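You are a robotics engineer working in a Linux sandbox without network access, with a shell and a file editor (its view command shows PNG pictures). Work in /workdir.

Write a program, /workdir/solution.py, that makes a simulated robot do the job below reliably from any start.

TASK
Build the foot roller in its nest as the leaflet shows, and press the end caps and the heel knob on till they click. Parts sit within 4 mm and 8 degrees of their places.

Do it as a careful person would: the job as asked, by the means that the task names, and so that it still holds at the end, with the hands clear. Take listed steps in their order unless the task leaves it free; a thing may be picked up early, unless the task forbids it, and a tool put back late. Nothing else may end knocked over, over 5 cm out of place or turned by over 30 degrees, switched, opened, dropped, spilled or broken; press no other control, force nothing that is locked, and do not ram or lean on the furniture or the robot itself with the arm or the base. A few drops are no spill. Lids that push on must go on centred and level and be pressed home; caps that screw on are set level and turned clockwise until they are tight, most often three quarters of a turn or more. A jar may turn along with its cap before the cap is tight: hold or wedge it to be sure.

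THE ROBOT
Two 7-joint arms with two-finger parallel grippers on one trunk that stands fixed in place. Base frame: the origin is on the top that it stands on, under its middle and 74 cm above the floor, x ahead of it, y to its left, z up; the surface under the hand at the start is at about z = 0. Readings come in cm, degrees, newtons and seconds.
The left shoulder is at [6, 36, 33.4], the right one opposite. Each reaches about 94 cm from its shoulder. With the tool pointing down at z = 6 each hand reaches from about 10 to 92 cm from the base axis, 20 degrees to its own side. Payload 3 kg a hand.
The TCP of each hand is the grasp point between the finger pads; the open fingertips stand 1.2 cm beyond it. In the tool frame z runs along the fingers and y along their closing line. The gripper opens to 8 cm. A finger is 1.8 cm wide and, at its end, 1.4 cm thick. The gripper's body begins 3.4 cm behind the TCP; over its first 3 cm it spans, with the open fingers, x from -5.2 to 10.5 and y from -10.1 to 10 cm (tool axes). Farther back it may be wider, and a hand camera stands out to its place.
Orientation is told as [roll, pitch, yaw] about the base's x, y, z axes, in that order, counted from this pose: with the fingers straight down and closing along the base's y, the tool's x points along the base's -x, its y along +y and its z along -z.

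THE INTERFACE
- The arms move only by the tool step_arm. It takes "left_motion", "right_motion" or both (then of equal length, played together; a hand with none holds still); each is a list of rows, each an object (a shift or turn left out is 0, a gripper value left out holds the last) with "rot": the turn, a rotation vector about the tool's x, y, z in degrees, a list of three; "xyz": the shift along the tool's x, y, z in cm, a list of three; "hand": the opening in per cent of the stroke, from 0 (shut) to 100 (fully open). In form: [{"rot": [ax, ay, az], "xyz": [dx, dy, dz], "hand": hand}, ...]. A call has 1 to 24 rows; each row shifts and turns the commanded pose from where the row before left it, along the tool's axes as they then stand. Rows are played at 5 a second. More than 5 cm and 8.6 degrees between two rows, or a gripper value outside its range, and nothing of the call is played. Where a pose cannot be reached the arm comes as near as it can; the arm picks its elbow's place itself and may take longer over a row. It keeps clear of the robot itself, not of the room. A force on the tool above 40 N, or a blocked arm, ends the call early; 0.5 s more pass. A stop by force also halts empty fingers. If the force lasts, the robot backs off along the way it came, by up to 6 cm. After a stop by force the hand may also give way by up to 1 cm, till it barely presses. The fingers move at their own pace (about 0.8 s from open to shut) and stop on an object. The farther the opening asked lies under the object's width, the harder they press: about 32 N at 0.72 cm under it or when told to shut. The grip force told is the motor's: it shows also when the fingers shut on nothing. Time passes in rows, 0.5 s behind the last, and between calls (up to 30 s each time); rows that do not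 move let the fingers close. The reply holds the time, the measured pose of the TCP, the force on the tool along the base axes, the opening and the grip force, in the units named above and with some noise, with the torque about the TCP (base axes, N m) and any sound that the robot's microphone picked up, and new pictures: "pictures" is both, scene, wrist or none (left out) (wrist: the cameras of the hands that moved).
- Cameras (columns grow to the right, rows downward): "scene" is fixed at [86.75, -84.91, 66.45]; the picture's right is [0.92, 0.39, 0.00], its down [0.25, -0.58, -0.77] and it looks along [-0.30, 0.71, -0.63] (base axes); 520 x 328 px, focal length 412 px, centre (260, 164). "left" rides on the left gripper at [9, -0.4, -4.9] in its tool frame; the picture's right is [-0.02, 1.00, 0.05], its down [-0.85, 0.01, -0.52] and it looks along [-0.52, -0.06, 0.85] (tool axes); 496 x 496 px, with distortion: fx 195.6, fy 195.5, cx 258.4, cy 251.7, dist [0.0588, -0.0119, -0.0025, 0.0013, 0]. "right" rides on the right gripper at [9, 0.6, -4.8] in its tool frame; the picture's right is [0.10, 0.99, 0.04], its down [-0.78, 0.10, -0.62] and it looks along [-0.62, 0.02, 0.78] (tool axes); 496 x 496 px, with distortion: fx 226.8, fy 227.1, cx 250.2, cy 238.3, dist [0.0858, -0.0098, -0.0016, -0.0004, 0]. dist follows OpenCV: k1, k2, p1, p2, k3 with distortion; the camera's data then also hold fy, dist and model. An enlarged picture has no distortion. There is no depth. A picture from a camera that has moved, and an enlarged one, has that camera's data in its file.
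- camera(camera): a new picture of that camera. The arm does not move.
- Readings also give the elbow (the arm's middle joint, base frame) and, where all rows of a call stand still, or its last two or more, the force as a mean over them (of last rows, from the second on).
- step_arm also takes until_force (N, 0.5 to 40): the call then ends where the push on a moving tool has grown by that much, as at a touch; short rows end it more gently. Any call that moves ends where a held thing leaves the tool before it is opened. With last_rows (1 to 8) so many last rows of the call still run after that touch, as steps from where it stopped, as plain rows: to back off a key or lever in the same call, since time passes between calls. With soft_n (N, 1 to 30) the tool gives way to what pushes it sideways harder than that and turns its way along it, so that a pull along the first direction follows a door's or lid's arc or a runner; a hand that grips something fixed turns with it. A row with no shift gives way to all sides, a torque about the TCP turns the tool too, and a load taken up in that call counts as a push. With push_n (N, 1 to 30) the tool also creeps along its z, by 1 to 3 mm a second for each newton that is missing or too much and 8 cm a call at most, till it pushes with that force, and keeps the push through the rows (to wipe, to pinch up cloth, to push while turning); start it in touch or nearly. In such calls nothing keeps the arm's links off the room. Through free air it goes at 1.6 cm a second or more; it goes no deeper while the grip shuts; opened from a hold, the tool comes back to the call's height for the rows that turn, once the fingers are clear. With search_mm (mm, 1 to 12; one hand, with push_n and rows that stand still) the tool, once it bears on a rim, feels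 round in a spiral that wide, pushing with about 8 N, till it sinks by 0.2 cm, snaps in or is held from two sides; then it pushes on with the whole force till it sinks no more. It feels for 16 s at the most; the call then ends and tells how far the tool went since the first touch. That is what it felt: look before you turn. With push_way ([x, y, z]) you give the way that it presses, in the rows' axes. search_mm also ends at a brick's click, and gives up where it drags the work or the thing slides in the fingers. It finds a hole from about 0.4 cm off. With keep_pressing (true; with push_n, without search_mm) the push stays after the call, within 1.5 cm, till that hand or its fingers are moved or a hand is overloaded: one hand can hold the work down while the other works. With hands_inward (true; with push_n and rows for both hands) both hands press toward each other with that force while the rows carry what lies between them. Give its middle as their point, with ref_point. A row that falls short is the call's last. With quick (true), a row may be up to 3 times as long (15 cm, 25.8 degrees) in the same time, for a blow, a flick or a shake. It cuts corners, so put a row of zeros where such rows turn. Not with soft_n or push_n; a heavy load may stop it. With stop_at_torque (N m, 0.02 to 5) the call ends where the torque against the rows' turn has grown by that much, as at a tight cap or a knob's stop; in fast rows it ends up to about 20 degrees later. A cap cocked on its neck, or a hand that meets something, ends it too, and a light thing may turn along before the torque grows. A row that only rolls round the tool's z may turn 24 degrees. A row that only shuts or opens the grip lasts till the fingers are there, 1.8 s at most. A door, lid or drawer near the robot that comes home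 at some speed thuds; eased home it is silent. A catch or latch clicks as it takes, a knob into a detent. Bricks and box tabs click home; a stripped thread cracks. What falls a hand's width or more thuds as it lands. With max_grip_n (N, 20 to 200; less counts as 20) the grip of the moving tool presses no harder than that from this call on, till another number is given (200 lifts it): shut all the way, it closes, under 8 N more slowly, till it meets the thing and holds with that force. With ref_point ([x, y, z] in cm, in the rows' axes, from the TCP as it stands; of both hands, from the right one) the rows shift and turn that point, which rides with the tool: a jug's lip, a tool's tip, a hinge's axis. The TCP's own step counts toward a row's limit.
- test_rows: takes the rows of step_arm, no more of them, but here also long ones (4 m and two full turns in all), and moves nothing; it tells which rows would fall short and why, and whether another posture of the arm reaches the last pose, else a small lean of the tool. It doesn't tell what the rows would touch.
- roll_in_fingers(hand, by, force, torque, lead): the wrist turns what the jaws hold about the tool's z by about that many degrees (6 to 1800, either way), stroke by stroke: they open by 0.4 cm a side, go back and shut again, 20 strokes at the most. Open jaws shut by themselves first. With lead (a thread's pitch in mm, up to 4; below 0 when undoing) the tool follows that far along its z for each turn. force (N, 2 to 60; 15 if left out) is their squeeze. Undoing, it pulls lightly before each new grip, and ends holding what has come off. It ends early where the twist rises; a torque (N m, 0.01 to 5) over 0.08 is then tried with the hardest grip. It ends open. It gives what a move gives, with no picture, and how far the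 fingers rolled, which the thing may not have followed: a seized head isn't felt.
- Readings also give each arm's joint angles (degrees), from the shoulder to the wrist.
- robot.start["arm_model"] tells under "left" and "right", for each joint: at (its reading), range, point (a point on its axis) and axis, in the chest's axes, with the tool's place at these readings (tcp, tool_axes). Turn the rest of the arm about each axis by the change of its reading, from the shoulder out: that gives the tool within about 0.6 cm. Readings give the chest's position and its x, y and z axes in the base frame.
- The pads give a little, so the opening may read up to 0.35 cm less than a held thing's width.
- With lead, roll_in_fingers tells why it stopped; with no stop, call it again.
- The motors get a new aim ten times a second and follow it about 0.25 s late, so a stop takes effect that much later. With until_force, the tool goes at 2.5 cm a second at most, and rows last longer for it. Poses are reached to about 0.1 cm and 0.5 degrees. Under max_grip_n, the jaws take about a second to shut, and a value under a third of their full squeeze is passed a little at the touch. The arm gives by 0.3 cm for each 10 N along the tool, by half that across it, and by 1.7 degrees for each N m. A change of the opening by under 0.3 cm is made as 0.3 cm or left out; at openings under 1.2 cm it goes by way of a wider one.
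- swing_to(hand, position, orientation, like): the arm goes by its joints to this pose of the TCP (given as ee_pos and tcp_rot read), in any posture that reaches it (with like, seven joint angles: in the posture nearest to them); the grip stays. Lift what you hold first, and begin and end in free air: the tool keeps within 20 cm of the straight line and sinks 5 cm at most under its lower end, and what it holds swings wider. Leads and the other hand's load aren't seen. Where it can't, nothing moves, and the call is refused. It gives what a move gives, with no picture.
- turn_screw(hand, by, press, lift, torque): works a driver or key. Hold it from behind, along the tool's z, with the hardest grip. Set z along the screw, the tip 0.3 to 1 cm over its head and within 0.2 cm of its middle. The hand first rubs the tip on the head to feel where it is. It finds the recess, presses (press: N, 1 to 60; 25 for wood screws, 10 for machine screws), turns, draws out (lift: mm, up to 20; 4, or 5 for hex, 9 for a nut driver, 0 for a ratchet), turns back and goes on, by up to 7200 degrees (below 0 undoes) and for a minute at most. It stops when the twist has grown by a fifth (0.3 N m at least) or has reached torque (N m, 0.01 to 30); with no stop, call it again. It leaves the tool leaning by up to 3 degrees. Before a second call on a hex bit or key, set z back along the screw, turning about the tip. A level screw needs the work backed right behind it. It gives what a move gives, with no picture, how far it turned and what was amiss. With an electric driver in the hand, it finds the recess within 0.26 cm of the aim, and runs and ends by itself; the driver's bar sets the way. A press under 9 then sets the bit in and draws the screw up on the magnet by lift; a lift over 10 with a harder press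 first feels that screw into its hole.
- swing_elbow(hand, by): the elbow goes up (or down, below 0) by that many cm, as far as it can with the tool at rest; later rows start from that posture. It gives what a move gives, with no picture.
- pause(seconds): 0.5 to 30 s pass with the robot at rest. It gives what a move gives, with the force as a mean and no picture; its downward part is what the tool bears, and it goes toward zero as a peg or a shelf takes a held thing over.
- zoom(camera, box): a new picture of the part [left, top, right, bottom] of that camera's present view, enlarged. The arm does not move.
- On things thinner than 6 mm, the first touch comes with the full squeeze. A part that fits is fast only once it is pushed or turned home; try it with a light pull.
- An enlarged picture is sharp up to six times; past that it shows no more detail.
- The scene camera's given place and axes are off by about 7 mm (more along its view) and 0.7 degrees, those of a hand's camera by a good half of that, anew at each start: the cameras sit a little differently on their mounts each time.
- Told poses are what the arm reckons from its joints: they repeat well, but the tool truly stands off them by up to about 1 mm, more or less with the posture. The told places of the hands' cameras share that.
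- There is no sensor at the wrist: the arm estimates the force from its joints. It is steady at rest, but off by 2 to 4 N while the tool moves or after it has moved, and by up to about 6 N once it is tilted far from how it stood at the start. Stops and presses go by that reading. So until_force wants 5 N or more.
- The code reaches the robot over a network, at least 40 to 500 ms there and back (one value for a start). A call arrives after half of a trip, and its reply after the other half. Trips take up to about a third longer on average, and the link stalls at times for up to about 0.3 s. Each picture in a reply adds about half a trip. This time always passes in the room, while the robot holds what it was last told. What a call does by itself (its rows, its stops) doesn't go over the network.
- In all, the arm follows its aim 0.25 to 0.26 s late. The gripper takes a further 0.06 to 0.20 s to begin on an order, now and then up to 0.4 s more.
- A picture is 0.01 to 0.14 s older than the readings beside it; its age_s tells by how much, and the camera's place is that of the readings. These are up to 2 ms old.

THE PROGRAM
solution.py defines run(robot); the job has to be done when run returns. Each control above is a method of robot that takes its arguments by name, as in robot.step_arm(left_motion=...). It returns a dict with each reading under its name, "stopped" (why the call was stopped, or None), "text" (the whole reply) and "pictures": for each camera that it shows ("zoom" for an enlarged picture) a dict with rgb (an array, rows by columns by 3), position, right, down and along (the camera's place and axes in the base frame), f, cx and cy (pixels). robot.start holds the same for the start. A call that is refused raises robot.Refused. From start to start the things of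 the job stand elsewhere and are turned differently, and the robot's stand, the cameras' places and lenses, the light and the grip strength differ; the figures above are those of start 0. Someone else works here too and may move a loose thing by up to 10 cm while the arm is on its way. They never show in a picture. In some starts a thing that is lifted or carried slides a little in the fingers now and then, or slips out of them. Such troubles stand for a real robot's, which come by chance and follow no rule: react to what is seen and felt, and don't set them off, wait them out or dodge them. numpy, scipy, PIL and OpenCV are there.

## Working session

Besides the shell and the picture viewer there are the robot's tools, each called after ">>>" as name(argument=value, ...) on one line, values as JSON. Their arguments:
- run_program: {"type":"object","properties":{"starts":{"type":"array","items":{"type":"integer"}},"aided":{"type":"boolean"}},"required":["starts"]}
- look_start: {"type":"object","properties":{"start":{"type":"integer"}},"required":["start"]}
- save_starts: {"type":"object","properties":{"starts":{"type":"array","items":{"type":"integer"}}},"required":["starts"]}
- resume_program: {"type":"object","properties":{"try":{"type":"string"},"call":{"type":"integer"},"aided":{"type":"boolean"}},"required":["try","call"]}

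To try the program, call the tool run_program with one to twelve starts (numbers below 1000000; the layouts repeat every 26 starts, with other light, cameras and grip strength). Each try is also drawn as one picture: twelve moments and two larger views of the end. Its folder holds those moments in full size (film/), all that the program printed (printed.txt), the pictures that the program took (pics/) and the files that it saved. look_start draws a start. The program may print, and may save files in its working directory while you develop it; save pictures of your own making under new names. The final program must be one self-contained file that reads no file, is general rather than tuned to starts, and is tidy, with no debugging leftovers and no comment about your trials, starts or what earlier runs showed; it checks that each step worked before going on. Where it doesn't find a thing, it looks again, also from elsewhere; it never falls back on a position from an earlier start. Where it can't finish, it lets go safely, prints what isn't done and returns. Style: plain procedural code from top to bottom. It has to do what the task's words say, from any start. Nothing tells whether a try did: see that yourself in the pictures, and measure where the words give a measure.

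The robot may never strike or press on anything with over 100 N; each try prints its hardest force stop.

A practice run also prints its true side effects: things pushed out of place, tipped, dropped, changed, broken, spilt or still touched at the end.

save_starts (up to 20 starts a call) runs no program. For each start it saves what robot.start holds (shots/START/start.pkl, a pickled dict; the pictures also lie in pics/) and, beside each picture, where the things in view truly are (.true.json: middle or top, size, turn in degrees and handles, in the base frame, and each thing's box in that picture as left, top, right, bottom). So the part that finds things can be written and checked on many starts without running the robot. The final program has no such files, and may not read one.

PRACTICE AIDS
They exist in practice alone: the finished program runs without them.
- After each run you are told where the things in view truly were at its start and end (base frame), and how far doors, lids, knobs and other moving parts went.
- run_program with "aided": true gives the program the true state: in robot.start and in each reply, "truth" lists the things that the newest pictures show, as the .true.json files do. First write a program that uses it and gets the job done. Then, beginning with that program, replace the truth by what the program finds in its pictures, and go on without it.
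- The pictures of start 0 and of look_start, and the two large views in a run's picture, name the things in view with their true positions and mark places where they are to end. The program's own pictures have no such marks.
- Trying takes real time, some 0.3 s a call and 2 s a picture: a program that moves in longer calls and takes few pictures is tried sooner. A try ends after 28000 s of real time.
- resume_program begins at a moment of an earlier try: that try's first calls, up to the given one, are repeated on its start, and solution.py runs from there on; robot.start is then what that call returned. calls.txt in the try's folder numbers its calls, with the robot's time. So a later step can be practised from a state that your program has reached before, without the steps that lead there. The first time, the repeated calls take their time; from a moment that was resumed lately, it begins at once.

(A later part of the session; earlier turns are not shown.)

```bash
cd /workdir && cat src/3_frame.py src/4_parts.py
```

```text
def line_marks(a, b, count):
    """Points along an edge, each with the edge's direction."""
    points = np.linspace(a, b, count)
    return np.c_[points, np.tile(unit(points[1] - points[0]), (count, 1))]


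def frame_marks():
    marks = [line_marks((x, -5, 1.017), (x, 5, 1.017), 10) for x in (-14.21, 9.068)]
    for side in (-1, 1):
        marks.append(line_marks((-6, side * WALL_OUT, 0), (4.5, side * WALL_OUT, 0), 8))
        for y in (side * WALL_IN, side * WALL_OUT):
            marks += [line_marks((-7.5, y, WALL_TOP), (7.5, y, WALL_TOP), 16),
                      line_marks((-13.4, y, WALL_LOW), (-10.4, y, WALL_LOW), 5),
                      line_marks((-9.57, y, 2.665), (-8.8, y, 3.542), 3),
                      line_marks((9.084, y, 0.8), (9.084, y, 2.8), 3),
                      line_marks((-14.269, y, 0.5), (-14.269, y, 1.5), 2)]
        for x, (dx, z) in product(ROWS, ((0.756, 1.017), (1.653, 1.923))):
            marks.append(line_marks((x + side * dx, -4.5, z), (x + side * dx, 4.5, z), 6))
    ring = np.array([turn(Z, degrees)[:, :2].T.ravel() for degrees in range(0, 360, 20)])
    marks += [np.c_[SOCKET + radius * ring[:, :3], ring[:, 3:]] for radius in (0.605, 1.525)]
    return np.vstack(marks)


def pad_marks(view):
    """The outer and the lower edge of the black pads of the hand that took the picture."""
    place, axes, width = view["hands"][view["camera"]]
    y = width / 2
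    marks = np.vstack([line_marks((0.87, side * (y + y0), z0), (0.87, side * (y + y1), z1), 3)
                       for side in (-1, 1) for y0, z0, y1, z1 in ((0.96, -0.3, 0.96, 0.6), (0.3, 1, 0.75, 1))])
    return place + marks[:, :3] @ axes.T, marks[:, 3:] @ axes.T


def marks_in_sight(view):
    marks = frame_marks()
    marks = marks[unhidden(marks[:, :3], to_work(view["place"]), FRAME_BOXES)]
    points = to_base(marks[:, :3])
    clear = in_sight(view, points)
    for part in PARTS + [carried(load, *view["hands"][hand][:2]) for hand, load in HELD.items()]:
        miss = norm(np.cross(unit(points - view["place"]), part["centre"] - view["place"]))
        clear &= miss > 0.7 * width_of(part["kind"])
    return points[clear], marks[clear, 3:] @ WORK["axes"].T


def with_normals(view, points, ways):
    pixels = project(view, points)
    return pixels, unit(project(view, points + 0.01 * ways) - pixels)[:, ::-1] * [1, -1]


def contrast(slope):
    grey = slope.mean(-1)
    return np.hypot(grey, 2 * norm(slope - grey[..., None]))


def match_edges(view, points, ways, span):
    """For each point, the nearest strong edge within span: which have one, where, and its normal."""
    pixels, normals = with_normals(view, points, ways)
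    far = max(2.0, span * view["f"] / np.median(norm(points - view["place"])))
    steps = np.arange(-far - 2, far + 2, 0.25)
    lines = pixels[:, None] + steps[:, None] * normals[:, None]
    beside = (normals[:, ::-1] * [1.5, -1.5])[:, None]
    colours = np.mean([sample(view["rgb"], lines + i * beside) for i in (-1, 0, 1)], 0)
    strength = contrast(4 * gaussian_filter1d(colours, 3.2, axis=1, order=1))
    peaks = (strength >= np.roll(strength, 1, 1)) & (strength > np.roll(strength, -1, 1))
    score = strength * peaks * np.exp(-(steps / far) ** 2) * (abs(steps) < far + 1)
    return (score.max(1) > 2) & in_picture(view, pixels), lines[np.arange(len(lines)), score.argmax(1)], normals


def moved_frame(points, change):
    """Frame points after a shift, a turn and a change of scale."""
    return WORK["origin"] + change[:3] + (1 + change[4]) * (points - WORK["origin"]) @ turn(Z, change[3]).T


def seek_frame(view):
    """The change of the frame's pose, within some centimetres, that best lays its edges on the picture."""
    points, ways = marks_in_sight(view)
    _, normals = with_normals(view, points, ways)
    sight = WORK["origin"] - view["place"]
    blur = 0.1 * view["f"] / norm(sight)
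    image = np.log(view["rgb"] + np.float32(20))
    down, right = [gaussian_filter(image, (1.2, 1.2, 0), order=order) for order in ((1, 0, 0), (0, 1, 0))]
    maps = np.array([gaussian_filter(np.tanh(25 * contrast(np.cos(t) * right + np.sin(t) * down)), blur)
                     for t in np.arange(8) * np.pi / 8])
    maps -= np.roll(maps, 4, 0)
    facing = np.round(np.arctan2(normals[:, 1], normals[:, 0]) * 8 / np.pi).astype(int) % 8
    shifts = np.array(list(product(np.arange(-4.5, 4.6, 0.25), np.arange(-4.5, 4.6, 0.25), [0])))
    found = []
    for yaw, depth in product(np.arange(-4.5, 5, 1.5), np.arange(-0.1, 0.11, 0.04)):
        change = np.r_[depth * sight, yaw, 0]
        pixels = project(view, moved_frame(points, change) + shifts[:, None])
        pixels = pixels.round().astype(int).clip(0, len(image) - 1)
        score = maps[facing, pixels[..., 1], pixels[..., 0]].mean(1)
        found.append((score.max(), change + np.r_[shifts[score.argmax()], 0, 0]))
    return max(found, key=lambda fit: fit[0])[1]


def robust_fit(residuals, start, doubt, tolerance, weights):
    """Values that make the residuals small, outliers aside, and that stay near 0 within their doubt."""
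    values, free = np.array(start, float), np.flatnonzero(doubt)
    pull = 1 / np.array(doubt, float)[free] ** 2
    for _ in range(3):
        miss = residuals(values)
        slopes = np.array([(residuals(values + nudge) - miss) / 1e-4 for nudge in 1e-4 * np.eye(len(values))[free]])
        step = np.zeros(len(free))
        for _ in range(6):
            rest = miss + step @ slopes
            trust = weights / (1 + (rest / max(tolerance, 1.5 * np.median(abs(rest)))) ** 2)
            step -= np.linalg.solve((slopes * trust) @ slopes.T + np.diag(pull),
                                    (slopes * trust) @ rest + pull * (values[free] + step))
        values[free] += step
    return values


def fit_frame(views, doubt, spans, seek=False, eyes=False):
    """Fits the frame's pose and scale to its edges; with eyes, also the errors of the hands' cameras.

    Returns the share of the edges that the pictures show where they then should be.
    """
    share = 0.0
    for span in spans:
        matches = []
        for view in views:
            view = corrected(view, EYE[view["camera"]]["error"])
            points, ways = marks_in_sight(view)
            if len(points) < 25:
                continue
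            guess = moved_frame(points, seek_frame(view)) if seek else points
            matches.append((view, True, points, *match_edges(view, guess, ways, span)))
            if eyes and not seek:
                points, ways = pad_marks(view)
                matches.append((view, False, points, *match_edges(view, points, ways, span)))
        if not matches:
            return 0.0

        def residuals(change):
            errors, out = dict(zip(HANDS, change[5:].reshape(2, 6))), []
            for view, on_frame, points, _, pixels, normals in matches:
                view = corrected(view, EYE[view["camera"]]["error"] + errors[view["camera"]])
                miss = project(view, moved_frame(points, change) if on_frame else points) - pixels
                out.append((miss * normals).sum(1) * (20 if on_frame else 10) / view["f"])
            return np.concatenate(out)

        weights = np.concatenate([found * (50 if on_frame else 2000) for _, on_frame, _, found, _, _ in matches])
        change = robust_fit(residuals, np.zeros(17), [*doubt] + [0.5 * eyes] * 12, span / 3, weights)
        share = np.mean((abs(residuals(change)) < 0.1) & (weights > 0))
        WORK.update(origin=WORK["origin"] + change[:3], axes=turn(Z, change[3]) @ WORK["axes"],
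                    scale=WORK["scale"] * (1 + change[4]))
        for hand, error in zip(HANDS, change[5:].reshape(2, 6)):
            EYE[hand]["error"] = EYE[hand]["error"] + error
        seek = False
    return share


# ---------------------------------------------------------------- finding the parts

def raw_tints(view):
    image = np.log(cv2.GaussianBlur(view["rgb"], (0, 0), 0.7) + np.float32(6))
    return image @ np.array([[1, 0, 0], [-1, 1, 1], [0, -1, 0]], np.float32)


def note_board_colour(views):
    bare = to_base([(x, y, 0) for x in range(-18, 11) for y in range(-35, 38) if abs(y) > 10])
    for hand in HANDS:
        samples = [sample(raw_tints(view), project(view, bare))[in_sight(view, bare)]
                   for view in views if view["camera"] == hand]
        EYE[hand]["board"] = np.median(np.vstack(samples), 0).astype(np.float32)


def tints(view):
    """Each pixel's red over green, green over blue and brightness, counted from the board's colour."""
    if "tints" not in view:
        view["tints"] = raw_tints(view) - EYE[view["camera"]]["board"]
    return view["tints"]


def likeness(tint, kind):
    """How much pixels look like a kind of part: near 1 on the part, near 0 on the lit board."""
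    red, _, light = np.moveaxis(tint, -1, 0)
    return -1.5 * red - 0.5 if kind in ("teal", "knob") else 1.5 * red.clip(0) - 0.5 * light.clip(-2, 0.3)


def in_frame(x, y):
    return abs(y) < WALL_OUT and -14.2 < x < 9.1


def ground_at(x, y):
    if in_frame(x, y):
        return 1.017
    return 0.0 if -19.8 < x < 11 and -35.8 < y < 38.8 else TABLE_Z


def resting(kind, x, y, heading, dip=None):
    """A part that rests at a place, its axis dipping as it does by itself unless dip is given."""
    racked = kind == "axle" and -18.5 < x < -8 and 10 < y < 30
    if dip is None:
        dip = 0.0 if racked else {"knob": 14.0, "axle": 2.4}.get(kind, 0.0)
    along, radius = np.vstack(SHAPES[kind]).T
    height = (along * np.sin(np.radians(dip)) + radius * np.cos(np.radians(dip))).max()
    return {"kind": kind, "centre": to_base([x, y, ground_at(x, y) + height + (0.2 if racked else 0.04)]),
            "axis": WORK["axes"] @ turn(Z, heading) @ turn(Y, dip) @ X}


def outline(view, part):
    """For each piece of a part: points on its outline as the view shows it, and their outward normals."""
    circle, rims = circle_round(part["axis"]), []
    for piece in pieces(part["kind"]):
        cloud = np.vstack([part["centre"] + along * part["axis"] + radius * circle for along, radius in piece])
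        pixels = project(view, cloud)
        hull = cv2.convexHull(pixels.astype(np.float32), returnPoints=False).ravel()
        hull = np.r_[hull, hull[0]]
        sides = np.diff(pixels[hull], axis=0)
        way = np.r_[0, np.cumsum(norm(sides))]
        stops = (np.arange(64) + 0.5) * way[-1] / 64
        points = np.array([np.interp(stops, way, values) for values in cloud[hull].T]).T
        rims.append((points, project(view, points), unit(sides)[np.searchsorted(way, stops) - 1, ::-1] * [1, -1]))
    shown = []
    for points, pixels, normals in rims:
        keep = in_sight(view, points)
        for other, edge, outward in rims:
            if other is not points:
                keep &= ((pixels[:, None] - edge) * outward).sum(-1).max(1) > 1
        shown.append((points[keep], normals[keep]))
    return shown


def match_outline(view, points, normals, span, radius):
    """Where, across an outline, the colours inside it give way to those outside, and how plainly."""
    pixels = project(view, points)
    zoom = view["f"] / ((points - view["place"]) @ view["axes"][:, 2])
    span = max(span, 2 / zoom.mean())
    steps = np.linspace(-2, 2, 49) * span
    lines = pixels[:, None] + (zoom[:, None] * steps)[..., None] * normals[:, None]
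    tint = sample(tints(view), lines)
    cells = tuple(np.moveaxis((tint - np.median(tint, (0, 1))) / [0.05, 0.12, 0.2] + 16, -1, 0).clip(0, 31).astype(int))
    counts = []
    for members in ((steps < 0) & (steps > -1.6 * radius), steps > 0):
        count = np.zeros((32, 32, 32), np.float32)
        np.add.at(count, cells, members / members.sum())
        counts.append(gaussian_filter(count, 0.8, truncate=2.5)[cells] + 1e-4)
    inside = counts[0] / (counts[0] + counts[1])
    fall = -gaussian_filter1d(inside, 4, axis=1, order=1, mode="nearest") * 10
    nudge = max(1.0, 0.06 * zoom.mean()) * normals[:, None]
    sharp = norm((sample(tints(view), lines + nudge) - sample(tints(view), lines - nudge)) * [2, 0.5, 1])
    best = (fall * (0.3 + np.tanh(sharp / 0.5)) * np.exp(-0.5 * (steps / span) ** 2)).argmax(1)
    plain = (fall / 0.6).clip(0, 1) * np.tanh(sharp / 0.25)
    each = np.arange(len(points))
    return lines[each, best], zoom, plain[each, best]


def edge_strength(view, kind, points, normals, step):
    """From -1 to 1: how sharply a part's colour ends at points, going along their normals."""
    nudge = normals * max(1.0, step * view["f"] / np.mean((points - view["place"]) @ view["axes"][:, 2]))
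    inner, outer = [likeness(sample(tints(view), project(view, points) + d), kind) for d in (-nudge, nudge)]
    return np.tanh((inner - outer) / 0.25)


def bore_darkness(view, part):
    """Which end of the part the camera faces, and how much darker its middle is than the rest of it."""
    end = np.sign((view["place"] - part["centre"]) @ part["axis"])
    middle = part["centre"] + end * pieces(part["kind"])[0][-1, 0] * part["axis"]
    inner, outer = [sample(tints(view), project(view, middle + radius * circle_round(part["axis"])))[:, 2]
                    for radius in (0.2, 0.68)]
    return end, np.percentile(outer, 30) - np.percentile(inner, 30)


def skin(view, part):
    """The tints of a patch on the side of a part that faces the camera, its rows along the axis."""
    kind = part["kind"]
    _, across, front = basis(part["axis"], view["place"] - part["centre"]).T
    turns = np.linspace(-0.7, 0.7, 30)[:, None]
    along = np.linspace(-0.1 if kind in ("cap", "axle") else -0.7, 0.7, 30)
    patch = along[:, None, None] * part["axis"] + np.sin(turns) * across + np.cos(turns) * front
    size = (0.25 if kind == "knob" else 0.48) * width_of(kind)
    return sample(tints(view), project(view, part["centre"] + size * patch))


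def shows(view, part):
    """Whether a fitted roller or knob is there: the teal ones by their colour, the brown ones by their ribs."""
    tint = skin(view, part)
    if part["kind"] != "brown":
        return np.median(likeness(tint, part["kind"])) > 0.3
    light = tint[..., 2].mean(1)
    ribs = abs(np.fft.rfft((light - light.mean()) * np.hanning(len(light))))[4]
    return ribs > 0.5 and np.median(likeness(tint, "teal")) < 0.3


def surface_score(view, part):
    """How well the colour, its edge, the ribs or flutes and, on a cap, the bore agree with the part's pose."""
    kind, tint = part["kind"], skin(view, part)
    points, normals = outline(view, part)[0]
    if len(points) < 12:
        return 0.0
    rims = part["centre"] + np.array([0.92, 0.98, 1.04])[:, None, None] * (points - part["centre"])
    score = np.clip(edge_strength(view, kind, rims, normals, 0.07).max(0).mean() / 0.75, 0, 1)
    inside = sample(tints(view), project(view, (points + part["centre"]) / 2))
    score *= np.clip(np.median(likeness(inside, kind)) / 0.3, 0, 1)
    facing = abs(unit(view["place"] - part["centre"]) @ part["axis"])
    if kind in COLOURS and facing > 0.88:
        score *= np.clip(bore_darkness(view, part)[1] / 0.5, 0.3, 1)
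    elif kind not in ("knob", "axle"):
        ribs, flutes = [np.diff(tint[..., 2].mean(axis)).var() + 1e-5 for axis in (1, 0)]
        grain = 0.6 + 0.4 * (ribs if kind == "brown" else flutes) / (ribs + flutes)
        if kind == "brown":
            grain *= 0.5 + 0.5 * np.tanh(ribs / 0.002)
        score *= grain ** min(1, view["f"] / norm(part["centre"] - view["place"]) / 14)
    if kind == "cap" and facing > 0.4:
        end, darkness = bore_darkness(view, part)
        score *= 0.85 + 0.15 * end * np.tanh(8 * (darkness - 0.3))
    return score


def shifted(part, axes, change):
    return dict(part, centre=part["centre"] + axes @ change[:3], axis=turn(axes @ change[3:]) @ part["axis"])


def fit_part(view, guess, axes, doubt):
    """Fits a part to its outline, within the doubt of three shifts and three turns along axes.

    The result's score, from 0 to 1, tells how well outline and colour agree with the picture.
    """
    change, score = np.zeros(6), 0.0
    for span in (0.4, 0.25, 0.15, 0.12):
        part, matches = shifted(guess, axes, change), []
        for piece, (points, normals) in zip(pieces(part["kind"]), outline(view, part)):
            if len(points) > 5:
                offsets = (points - part["centre"]) @ turn(axes @ change[3:])
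                matches.append((offsets, normals, *match_outline(view, points, normals, span, piece[:, 1].max())))
        if not matches:
            return dict(guess, score=0.0)
        offsets, normals, pixels, zoom, plain = map(np.concatenate, zip(*matches))

        def residuals(values):
            points = guess["centre"] + axes @ values[:3] + offsets @ turn(axes @ values[3:]).T
            return ((project(view, points) - pixels) * normals).sum(1) / zoom

        change = robust_fit(residuals, change, doubt, span / 3, 100 * plain ** 2)
        score = np.mean(plain * np.exp(-(residuals(change) / 0.15) ** 2))
    part = shifted(guess, axes, change)
    return dict(part, score=score * surface_score(view, part))


def fit_resting(view, guess):
    lift, tilt = {"axle": (0.08, 1.5), "knob": (0.15, 5)}.get(guess["kind"], (0.06, 1.5))
    return fit_part(view, guess, np.eye(3), [1, 1, lift, tilt, tilt, 20])


def slide(view, guess, shifts):
    """Of the guess's shifts, the one at which its colour ends most plainly along its outline."""
    points, normals = outline(view, guess)[0]
    if len(points) < 12:
        return dict(guess, score=0.0)
    score = edge_strength(view, guess["kind"], points + shifts[:, None], normals, 0.14).mean(1)
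    return dict(guess, centre=guess["centre"] + shifts[score.argmax()], score=score.max())


def shaft_from(view, head):
    """Which way a level steel shaft leads from a head, and how much of it shows."""
    ways = np.array([turn(Z, degrees) @ X for degrees in range(360)])
    points = head + ways[:, None] * np.linspace(1.8, 15.5, 28)[:, None] * WORK["scale"]
    across = unit(np.cross(ways[:, None], points - view["place"]))
    left, middle, right = [sample(tints(view), project(view, points + d * across))[..., :2] for d in (-0.8, 0, 0.8)]
    differs = np.minimum(norm(middle - left), norm(middle - right))
    seen = in_sight(view, points)
    steel = (differs / 0.12).clip(0, 1) * (-middle.sum(-1) / 0.12).clip(0, 1) * seen
    strength = gaussian_filter1d(steel.sum(1) / (seen.sum(1) + 4), 0.7, mode="wrap")
    return ways[strength.argmax()], strength.max()


def disc_at(view, centres, radius):
    """The centre of a steel disc whose upper half borders on the frame's wood, and how much less warm it is."""
    ring = circle_round(unit(centres.mean(0) - view["place"]))
    ring = radius * WORK["scale"] * ring[ring[:, 2] > -0.3]
    core, inner, outer, beyond = [sample(tints(view), project(view, centres[:, None] + size * ring)) @ [1, 1, 0]
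                                  for size in (0.3, 0.8, 1.2, 1.5)]
    plain = (beyond - core).min(1) * in_sight(view, centres)
    best = (np.tanh(4 * (outer - inner)).mean(1) + np.tanh(10 * plain)).argmax()
    return centres[best], plain[best]


def find_tumbled(view, kind, point, shifts):
    """A part that has fallen into the frame, where it may lie at any tilt, also on top of others.

    So free a fit finds a chance likeness more easily, and it scores less for that.
    """
    sight, guesses = view["place"] - point, []
    stands = [(0, 90), (0, -90), *product(range(0, 180 if kind in COLOURS else 360, 30), range(-60, 61, 30))]
    for (heading, dip), lift in product(stands, (0, 1.5)):
        part = resting(kind, 0, 0, heading, dip)
        part["centre"] = point + sight * (part["centre"][2] + lift - point[2]) / sight[2]
        guesses.append(slide(view, part, shifts))
    guesses.sort(key=lambda part: -part["score"])
    fits = [fit_part(view, guess, np.eye(3), [1, 1, 0.3, 10, 10, 20]) for guess in guesses[:16]]
    for fit in fits:
        fit["score"] *= 0.82 * (kit_gap(fit["centre"]) > 0.28 * width_of(kind))
    return max(fits, key=lambda part: part["score"])


def odds(part):
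    """A part's score, weighed by how likely its pose is: few stand upright, and most lie along their trays."""
    _, along, up = abs(part["axis"] @ WORK["axes"])
    return part["score"] + (0.15 * along ** 2 - 0.05 * up if part["kind"] in COLOURS else -0.04 * up)


def find_near(view, kind, point):
    """The part of this kind that best explains the picture within 1.5 cm of a point."""
    x, y, _ = to_work(point)
    shifts = np.array(list(product(np.arange(-1.5, 1.6, 0.15), np.arange(-1.5, 1.6, 0.15), [0])))
    if in_frame(x, y) and kind != "axle":
        return find_tumbled(view, kind, point, shifts)
    shape = "cap" if kind == "axle" else kind
    headings = range(0, 180 if kind in COLOURS else 360, 12 if kind == "knob" else 30)
    guesses = [resting(shape, x, y, heading) for heading in headings]
    if kind != "knob" or np.hypot(x - HOLDER[0], y - HOLDER[1]) < 2:
        guesses += [resting(shape, x, y, 0, dip) for dip in (90, -90)[:1 + (kind == "cap")]]
    guesses = sorted((slide(view, guess, shifts) for guess in guesses), key=odds, reverse=True)
    if kind == "axle":
        way, strength = shaft_from(view, guesses[0]["centre"])
        guess = slide(view, resting(kind, *to_work(guesses[0]["centre"])[:2], heading_of(way)), shifts / 3)
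        enough = 0.2 if norm(point - view["place"]) < 16 else 0.4
        return fit_resting(view, guess) if strength > enough else dict(guess, score=0.0)
    fits = []
    for guess in guesses[:31 if kind == "knob" else 5]:
        x, y, _ = to_work(guess["centre"])
        fits.append(fit_resting(view, resting(kind, x, y, heading_of(guess["axis"]), 90 - angle(guess["axis"], -Z))))
    return max(fits, key=odds)


def known(view, part):
    """Whether what looks like a new part is the knob's holder or a part that was seen before."""
    for other in PARTS:
        apart = other["centre"] - part["centre"]
        if other.get("fitted"):
            apart = np.cross(apart, unit(part["centre"] - view["place"]))
        if norm(apart) < 0.35 * (width_of(part["kind"]) + width_of(other["kind"])):
            return True
    return part["kind"] != "knob" and norm((to_work(part["centre"]) - HOLDER)[:2]) < 2


def all_seen(kind):
    return sum(part["kind"] == kind and misses(part) < GIVE_UP for part in PARTS) >= COUNT[kind]


def blobs(view, kind, points):
    """Where, on a grid of points, the view shows patches of a kind's colour that belong to no known part."""
    like, cells = likeness(sample(tints(view), project(view, points)), kind).clip(0, 1.5), width_of(kind) / 0.2
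    sights = unit(points - view["place"])
    for part in PARTS:
        like *= norm(np.cross(sights, part["centre"] - view["place"])) > 0.6 * width_of(part["kind"])
    blob = gaussian_filter(like, cells / 4) - gaussian_filter(like, cells * 0.8)
    seen = in_sight(view, points) & (to_work(points)[..., 0] < 14) & (leaflet_gap(points + Z) > 0)
    peaks = (blob == cv2.dilate(blob, np.ones((9, 9)))) & (blob > 0.12) & seen
    return points[peaks][np.argsort(-blob[peaks])[:14]]


def find_parts(view, kinds, middle, size):
    """Replaces what is known of the loose parts within size of middle by what the view shows.

    Two parts that touch show as one patch, so a second round looks at what the first has left over.
    """
    def within(part):
        rim = part["centre"] + 0.8 * circle_round(Z)
        return (abs(to_work(part["centre"])[:2] - middle) < size).all() and in_sight(view, rim).all()

    PARTS[:] = [part for part in PARTS if part.get("fitted") or part["kind"] not in kinds or not within(part)]
    xs, ys = [np.arange(at - half - 3, at + half + 3, 0.2) for at, half in zip(middle, size)]
    grid = to_base(np.dstack(np.meshgrid(xs, ys, [1.4], indexing="ij")))
    for kind in chain(kinds, (kind for kind in kinds if not all_seen(kind))):
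        found = [find_near(view, kind, point) for point in blobs(view, kind, grid)]
        for part in sorted(found, key=lambda part: -part["score"]):
            if part["score"] > SURE + 0.25 * all_seen(kind) and within(part) and not known(view, part):
                PARTS.append(part)
```

```bash
cd /workdir && cat src/5_handle.py
```

```text
# ---------------------------------------------------------------- looking round

def forget(part):
    PARTS[:] = [other for other in PARTS if other is not part]


def loose(*kinds):
    return [part for part in PARTS if part["kind"] in kinds and not part.get("fitted")]


def misses(part):
    return sum(weight for place, _, weight in MISSED if norm(place - part["centre"]) < 1.2)


def frame_ball():
    return np.array([[*to_base([-2.5, 0, 2]), 16]])


def look_at(robot, hand, target, headings, distances, balls=None, leans=LEANS):
    """A picture of the target from an empty hand that goes there for it, or None."""
    q = lookout(hand, target, headings, leans, distances)
    if q is None or not travel(robot, hand, q):
        return None
    if opening(hand) < 7.5:
        set_jaws(robot, hand, 8)
    return snap(robot, hand, balls)


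def measure_frame(robot):
    """Finds the frame and the leaflet, and calibrates both hand cameras on the frame."""
    overview = [as_view(picture, camera) for camera, picture in robot.start["pictures"].items()]
    for v in overview: keep(v, "start") #D
    for _ in range(3):
        find_board(overview)
        find_leaflet(overview)
        views = [look_at(robot, hand, to_base([-2.5, 0, 2]), [30 + 60 * i], [21], frame_ball(), LEANS[i % 4:] + LEANS)
                 for hand in HANDS for i in range(6)]
        share = fit_frame(list(filter(None, views)), [3, 3, 1, 3, 0.04], (0.5, 0.35, 0.25, 0.2, 0.15), True, True)
        log("frame", share, len(list(filter(None, views))), WORK["origin"], -heading_of(X), WORK["scale"] * 100, EYE["left"]["error"], EYE["right"]["error"]) #D
        if share > 0.7:
            note_board_colour(list(filter(None, views)) + overview)
            return True
        for hand in HANDS:
            overview += filter(None, [look_at(robot, hand, WORK["origin"], range(0, 360, 60), [40, 30])])
            park(robot, hand)
        overview.append(as_view(robot.camera(camera="scene")["pictures"]["scene"], "scene"))
    return False


def survey(robot, kinds, middle, facing=1):
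    """Looks for loose parts of these kinds round a place."""
    headings = [facing * heading for heading in (90, 60, 120, 30, -90, -60, -120, 0, 180)]
    for hand in sorted(HANDS, key=lambda hand: -SIDE[hand] * middle[1]):
        view = look_at(robot, hand, to_base([*middle, 1]), headings, [25, 32])
        if view:
            find_parts(view, kinds, middle, (18, 14))
            keep(view, "survey", kinds=kinds, middle=middle); log("survey", hand, kinds, middle, [(k, len(loose(k))) for k in kinds]) #D
            return


def search(robot, kind, near):
    """Looks over the board and the table round it, outward from near, till all parts of this kind are seen."""
    places = [(x, y) for x in (-4, -26) for y in range(-54, 55, 18) if x > -20 or abs(y) > 30]
    places = [tuple(near)] + sorted(places, key=lambda place: norm(np.subtract(place, near)))
    for middle, facing in product(places, (1, -1)):
        survey(robot, (kind,), middle, facing)
        if all_seen(kind):
            return


# ---------------------------------------------------------------- planning a grip

def aim(load, axes, centre, axis):
    """The tool's pose, turned from axes as little as can be, that lays its load at centre along axis."""
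    now = axes @ load["axis"]
    if load["kind"] in COLOURS and now @ axis < 0:
        axis = -axis
    axes = turn(unit(np.cross(now, axis) + 1e-9 * Z), angle(now, axis)) @ axes
    return centre - axes @ load["centre"], axes


def grips(part, skew=0):
    """Poses of the tool that grip a part and have not failed on it, the plainest first, each with its opening."""
    kind = part["kind"]
    if kind == "axle":
        stands = [(180, 9), (180, 14), (180, 5), (180, 0), (180, -15), (0, 0), (0, -25)]
    elif abs(part["axis"][2]) > 0.7:
        stands = [(spin, lean) for lean in (0, -44, 24) for spin in range(0, 360, 45)]
    elif kind == "knob":
        stands = [(spin, lean) for spin in (0, 25, -25, 180, 155, -155) for lean in (-44, -34, 0, 20, -18)]
    else:
        stands = [(spin, lean) for spins in ((180, 0), (90, -90)) for lean in (0, 12, -25, -44) for spin in spins]
    failed = [axes for place, axes, _ in MISSED if norm(place - part["centre"]) < 1.2]
    rolls, spots = (0, 6, -6, 12, -12, 22, -22), {"axle": (-0.2, 2.3, 4.5, 7), "cap": (-0.2,)}.get(kind, (0,))
    tiers = [(1.4, 0.7, 0.45, 0.25)] if kind == "axle" else [(1.4, 0.7), (0.45, 0.25)]
    for spot, plays, roll, (spin, lean), shy in product(spots, tiers, rolls, stands, (0, 0.3)):
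        axes = tool_axes(heading_of(part["axis"]) + spin + skew, lean, roll)
        place = part["centre"] + spot * part["axis"] - (GRIP_DEPTH[kind] + shy) * axes[:, 2]
        shut = girth(in_tool(part, place, axes))
        widths = [shut + play for play in plays if clearance(hand_balls("left", place, axes, shut + play)) > 0.08]
        fingers = hand_balls("left", place, axes, shut)
        if widths and (kit_gap(fingers[:, :3]) - fingers[:, 3]).min() > 0.15:
            if sum(norm(twist(axes, other)) < 8 for other in failed) < 2:
                yield (place, axes), widths[0]


def delivery(hand, load, goal, slack=0.0):
    """The posture from which a load can be brought along the way that a goal gives, or None."""
    for roll, heading in product((0, 8, -8, 20, -20), goal["headings"]):
        stand = tool_axes(heading, 0, roll)
        place, axes = aim(load, stand, np.zeros(3), WORK["axes"] @ goal["axis"])
        if norm(twist(stand, axes)) < goal["lean"] + 20 * slack:
            poses = [(place + centre, axes) for centre in to_base(goal["way"])]
            q = reach(hand, poses, width_of(load["kind"]) + 0.6, -slack)
            if q is not None:
                return q
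    return None


def approach(hand, grip, width):
    """A plan: the hand, the posture from which it comes down to a grip, the grip and the opening; or None."""
    q = reach(hand, [(grip[0] + HOVER * Z, grip[1]), grip], width)
    return None if q is None else (hand, q, grip, width)


def strained(q):
    """Whether the elbow is nearly folded or the wrist nearly straight; the arm may then turn itself over."""
    return q[3] > 160 or q[5] < 5


def plan_grip(part, goal, easy, limit=None):
    """A plan to grip a part so that it can be brought to the goal, or None; with easy, in no strained posture."""
    options = sorted(product(enumerate(islice(grips(part), limit)), enumerate(goal["hands"])),
                     key=lambda option: option[0][0] + 24 * option[1][0])
    for (_, (grip, width)), (_, hand) in options:
        plan = delivery(hand, in_tool(part, *grip), goal) is not None and approach(hand, grip, width)
        if plan and not (easy and strained(plan[1])):
            return plan
    return None


def in_the_way(part, goal):
    return norm((to_work(part_balls(part)[:, :3])[:, None] - goal["way"])[..., :2]).min() < 4.5


def plan_relay(part, goal, wanted):
    """How to grip a part and where to lay it down, so that it is out of the goal's way and can be gripped for it."""
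    for skew in (0, 20, -20, 40, -40):
        plans = sorted(filter(None, (approach(hand, *grip) for grip, hand in product(grips(part, skew), HANDS))),
                       key=lambda plan: strained(plan[1]))
        if plans:
            break
    for easy, (lying, stage) in product((True, False), stages(part["kind"])):
        if plans and not in_the_way(lying, goal) and (not wanted or plan_grip(lying, goal, easy, 60)):
            for plan in plans:
                if delivery(plan[0], in_tool(part, *plan[2]), stage) is not None:
                    return plan, stage
    return None, None


def plan_move(part, goal, wanted):
    """How to grip a part, and the stage to lay it on first if it is not wanted or cannot be gripped for the goal."""
    forget(part)
    plan, stage = wanted and (plan_grip(part, goal, misses(part) < 1.5) or plan_grip(part, goal, False)), None
    if not plan:
        plan, stage = plan_relay(part, goal, wanted)
    PARTS.append(part)
    return plan, stage


def next_move(kind, goal):
    """The part to take next, with its plan: one that has strayed, one of this kind, or one that crowds it."""
    wanted = sorted(loose(kind), key=lambda part: (misses(part) // 2, norm(to_work(part["centre"]) - goal["way"][0])))
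    others = [part for part in loose(*COUNT) if misses(part) < GIVE_UP]
    strays = [part for part in others if in_the_way(part, goal) or in_frame(*to_work(part["centre"])[:2])]
    crowding = [part for part in others if part["kind"] != kind
                and any(ball_gap(part_balls(part), part_balls(first)) < 4 for first in wanted)]
    moves = [(part, False) for part in sorted(strays, key=lambda part: -part["centre"][2])]
    moves += [(part, True) for part in wanted] + [(part, False) for part in crowding]
    for part, is_wanted in moves[:len(strays) + 2] if strays else moves:
        t0 = time.process_time() #D
        plan, stage = plan_move(part, goal, is_wanted)
        log("fetch", show(part), plan and (plan[0], plan[1].round().astype(int).tolist(), np.round(WORK["axes"].T @ plan[2][1][:, 2], 2).tolist(), round(float(plan[3]), 2)), stage and stage["way"][1], time.process_time() - t0) #D
        if plan:
            return part, plan, stage
        MISSED.append((part["centre"], np.eye(3), 0.4))
    return None, None, None


def stages(kind):
    """Free places on the board to lay a part down: the part as it would lie, and the goal for that."""
    dips = (None,) if kind == "axle" else (None, 25, 90, -90)
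    for dip, (x, y), heading in product(dips, STAGES, (90, -90, 60, -60, 180)):
        lying, part = resting(kind, x, y, heading), resting(kind, x, y, heading, dip)
        balls = part_balls(lying)
        if clearance(balls + [0, 0, 1, 0]) > 0 and (abs(to_work(balls[:, :3])[:, :2] + [4, 0]) < [12, 33]).all():
            centre = to_work(part["centre"]) + 0.1 * Z
            yield lying, {"hands": sorted(HANDS, key=lambda hand: -SIDE[hand] * y), "lean": 50,
                          "way": [centre + HOVER * Z, centre], "axis": part["axis"] @ WORK["axes"],
                          "headings": [heading + spin for spin in (180, 0, 90, -90)]}


# ---------------------------------------------------------------- taking and carrying

def holds(hand):
    """Whether the fingers still have their load; if not, it is noted where it went missing."""
    if hand in HELD and opening(hand) < 0.25 * girth(HELD[hand]):
        WORK["lost"] = HELD[hand]["kind"], to_work(pose(hand)[0])[:2]
        log("   LOST", hand, HELD[hand]["kind"], to_work(pose(hand)[0])) #D
        del HELD[hand]
    return hand in HELD


def load_at(hand):
    return to_work(carried(HELD[hand], *pose(hand))["centre"])


def move_load(robot, hand, point, axis, step=1.0, **options):
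    """Moves what the hand holds to a point and lays it along an axis, both in work coordinates."""
    if not holds(hand):
        return False
    place, axes = aim(HELD[hand], ORDERED[hand][1], to_base(point), WORK["axes"] @ axis)
    return glide(robot, hand, place, axes, step, **options)


def rise(robot, hand, height=HOVER):
    glide(robot, hand, pose(hand)[0] + height * Z, step=1.0)


def let_go(robot, hand, fitted=False):
    """Opens the fingers and lifts the hand; tells whether they still had their load."""
    if norm(ORDERED[hand][0] - pose(hand)[0]) > 0.15:
        glide(robot, hand, *pose(hand), step=0.3)
    had = holds(hand)
    if had:
        PARTS.append(dict(carried(HELD.pop(hand), *pose(hand)), fitted=fitted))
        set_jaws(robot, hand, opening(hand) + 0.8)
        log("  let go", show(PARTS[-1])) #D
    rise(robot, hand)
    return had


def snap_part(robot, hand, part, margin=1.8):
    return snap(robot, hand, part_balls(part) + [0, 0, 0, margin])


def inspect(robot, hand):
    """Measures how the load sits in the fingers, in which it may have slid; of an axle, only its head.

    One picture tells a slight tilt poorly from a shift, so only a plain change is fully believed.
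    """
    place, axes = pose(hand)
    kind = HELD[hand]["kind"]
    guess = dict(carried(HELD[hand], place, axes), kind="cap" if kind == "axle" else kind)
    view = snap_part(robot, hand, guess, 1.2)
    true = true_of(robot, dict(guess, kind=kind)) #D
    across = np.cross(axes[:, 1], unit(guess["centre"] - view["place"]))
    nearer = slide(view, guess, np.arange(-1, 1.05, 0.1)[:, None] * across)
    swivel = 4 if kind == "knob" else 0
    starts = [shifted(nearer, basis(guess["axis"], axes[:, 1]), [0, 0, 0, 0, 3 * a, 3 * b])
              for a, b in product({0, -swivel, swivel}, repeat=2)]
    part = max((fit_part(view, start, axes, [0.3, 0.05, 0.3, swivel, 4, swivel]) for start in starts),
               key=lambda fit: fit["score"])
    free = part #D
    if kind == "axle" or kind != "knob" and angle(part["axis"], guess["axis"]) < 6.5:
        part = fit_part(view, nearer, axes, [0.3, 0.05, 0.3, 0, 0, 0])
    shift = part["centre"] - guess["centre"]
    keep(view, "held", guess=guess, fit=part, true=true); log("   inspect", kind, part["score"], shift @ axes, (57 * (free["axis"] - guess["axis"]) @ axes).round(1), "guess err", err_of(dict(guess, kind=kind), axes), opening(hand)) #D
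    if part["score"] > SURE and norm(shift) < 1.5 * part["score"]:
        trust = 1 if kind == "knob" or norm(shift) > 0.35 else 0.5
        HELD[hand] = in_tool(dict(part, kind=kind, centre=guess["centre"] + trust * shift), place, axes)


def look_close(robot, hand, part):
    """Measures a part from close by; tells whether it is still there."""
    set_jaws(robot, hand, 8)
    view = snap_part(robot, hand, part)
    seen = find_near(view, part["kind"], part["centre"])
    keep(view, "close", guess=dict(part), fit=seen, true=true_of(robot, part)); log("  close", hand, show(seen), "err", err_of(seen, WORK["axes"])) #D
    if seen["score"] < SURE + (0.1 if misses(part) < 1 else -0.1):
        forget(part)
        WORK["lost"] = part["kind"], to_work(part["centre"])[:2]
        return False
    part.update(seen)
    return True


def take(robot, hand, part, place, axes, width):
    """Comes down on a part, shuts the fingers and lifts it; tells whether it sits squarely in them."""
    kind = part["kind"]
    set_jaws(robot, hand, width)
    if glide(robot, hand, place + 3.2 * Z, axes, until_force=10):
        if not glide(robot, hand, place, step=0.4, until_force=10):
            glide(robot, hand, pose(hand)[0] + 0.1 * Z)
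    if norm(pose(hand)[0] - place) < 0.55:
        set_jaws(robot, hand, 0)
        log("  grip", opening(hand), width_of(kind), NOW[hand + "_finger_force"], force(hand), pose(hand)[0] - place) #D
        load = in_tool(part, *pose(hand))
        if 0.7 * girth(load) < opening(hand) < girth(load) + 0.3:
            forget(part)
            HELD[hand] = load
            load["centre"][1] = 0
            if kind != "knob":
                load["axis"] = unit(load["axis"] * (Y if abs(load["axis"][1]) > 0.7 else X + Z))
        else:
            set_jaws(robot, hand, width)
    else: log("  blocked", (pose(hand)[0] - place) @ WORK["axes"]) #D
    rise(robot, hand)
    return holds(hand) and abs(opening(hand) - girth(HELD[hand])) < 0.3


def pick(robot, part, hand, q, grip, width):
    """Goes to a part and takes it, if it still lies as the plan supposed; tells whether the hand has it."""
    load, there = in_tool(part, *grip), travel(robot, hand, q)
    if there and look_close(robot, hand, part):
        place, axes = aim(load, grip[1], part["centre"], part["axis"])
        if norm(place - grip[0]) > 0.8 or norm(twist(grip[1], axes)) > 12:
            return False
        if take(robot, hand, part, place, axes, width):
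            return True
    MISSED.append((part["centre"], grip[1], 1 if there else 0.4))
    return False


def carry(robot, hand, goal):
    """Brings the load to the start of the goal's way and sees how it then sits in the fingers."""
    def posture():
        found = (delivery(hand, HELD[hand], goal, slack) for slack in (0, SLACK))
        return next((q for q in found if q is not None), None)

    q = posture() if holds(hand) else None
    if q is None or not travel(robot, hand, q) or not holds(hand):
        return False
    inspect(robot, hand)
    return holds(hand) and posture() is not None


def set_down(robot, hand, stage=None):
    """Lays the load on the stage or another free place of the board, or at worst on whatever is under it."""
    if not holds(hand):
        return
    goals = chain([stage] if stage else [], (goal for _, goal in stages(HELD[hand]["kind"])))
    usable = (goal for goal in goals if holds(hand) and delivery(hand, HELD[hand], goal, SLACK) is not None)
    for goal in islice(usable, 4):
        if carry(robot, hand, goal):
            move_load(robot, hand, goal["way"][0], goal["axis"])
            break
    if holds(hand):
        balls = part_balls(carried(HELD[hand], *pose(hand)))
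        height = (to_work(balls[:, :3])[:, 2] - balls[:, 3]).min() - ground_at(*load_at(hand)[:2])
        glide(robot, hand, pose(hand)[0] - height * WORK["scale"] * Z, step=0.25, until_force=7)
        let_go(robot, hand)


def fetch(robot, kind, goal):
    """Brings a part of this kind to the start of the goal's way; returns the hand that has it, or None."""
    searched = False
    for _ in range(12):
        if "lost" in WORK:
            search(robot, *WORK.pop("lost"))
        if not searched and all(misses(part) >= GIVE_UP for part in loose(kind)):
            search(robot, kind, STORES[kind])
            searched = True
        part, plan, stage = next_move(kind, goal)
        if not plan:
            return None
        hand = plan[0]
        if pick(robot, part, *plan) and not stage and carry(robot, hand, goal):
            return hand
        set_down(robot, hand, stage)
    return None
```

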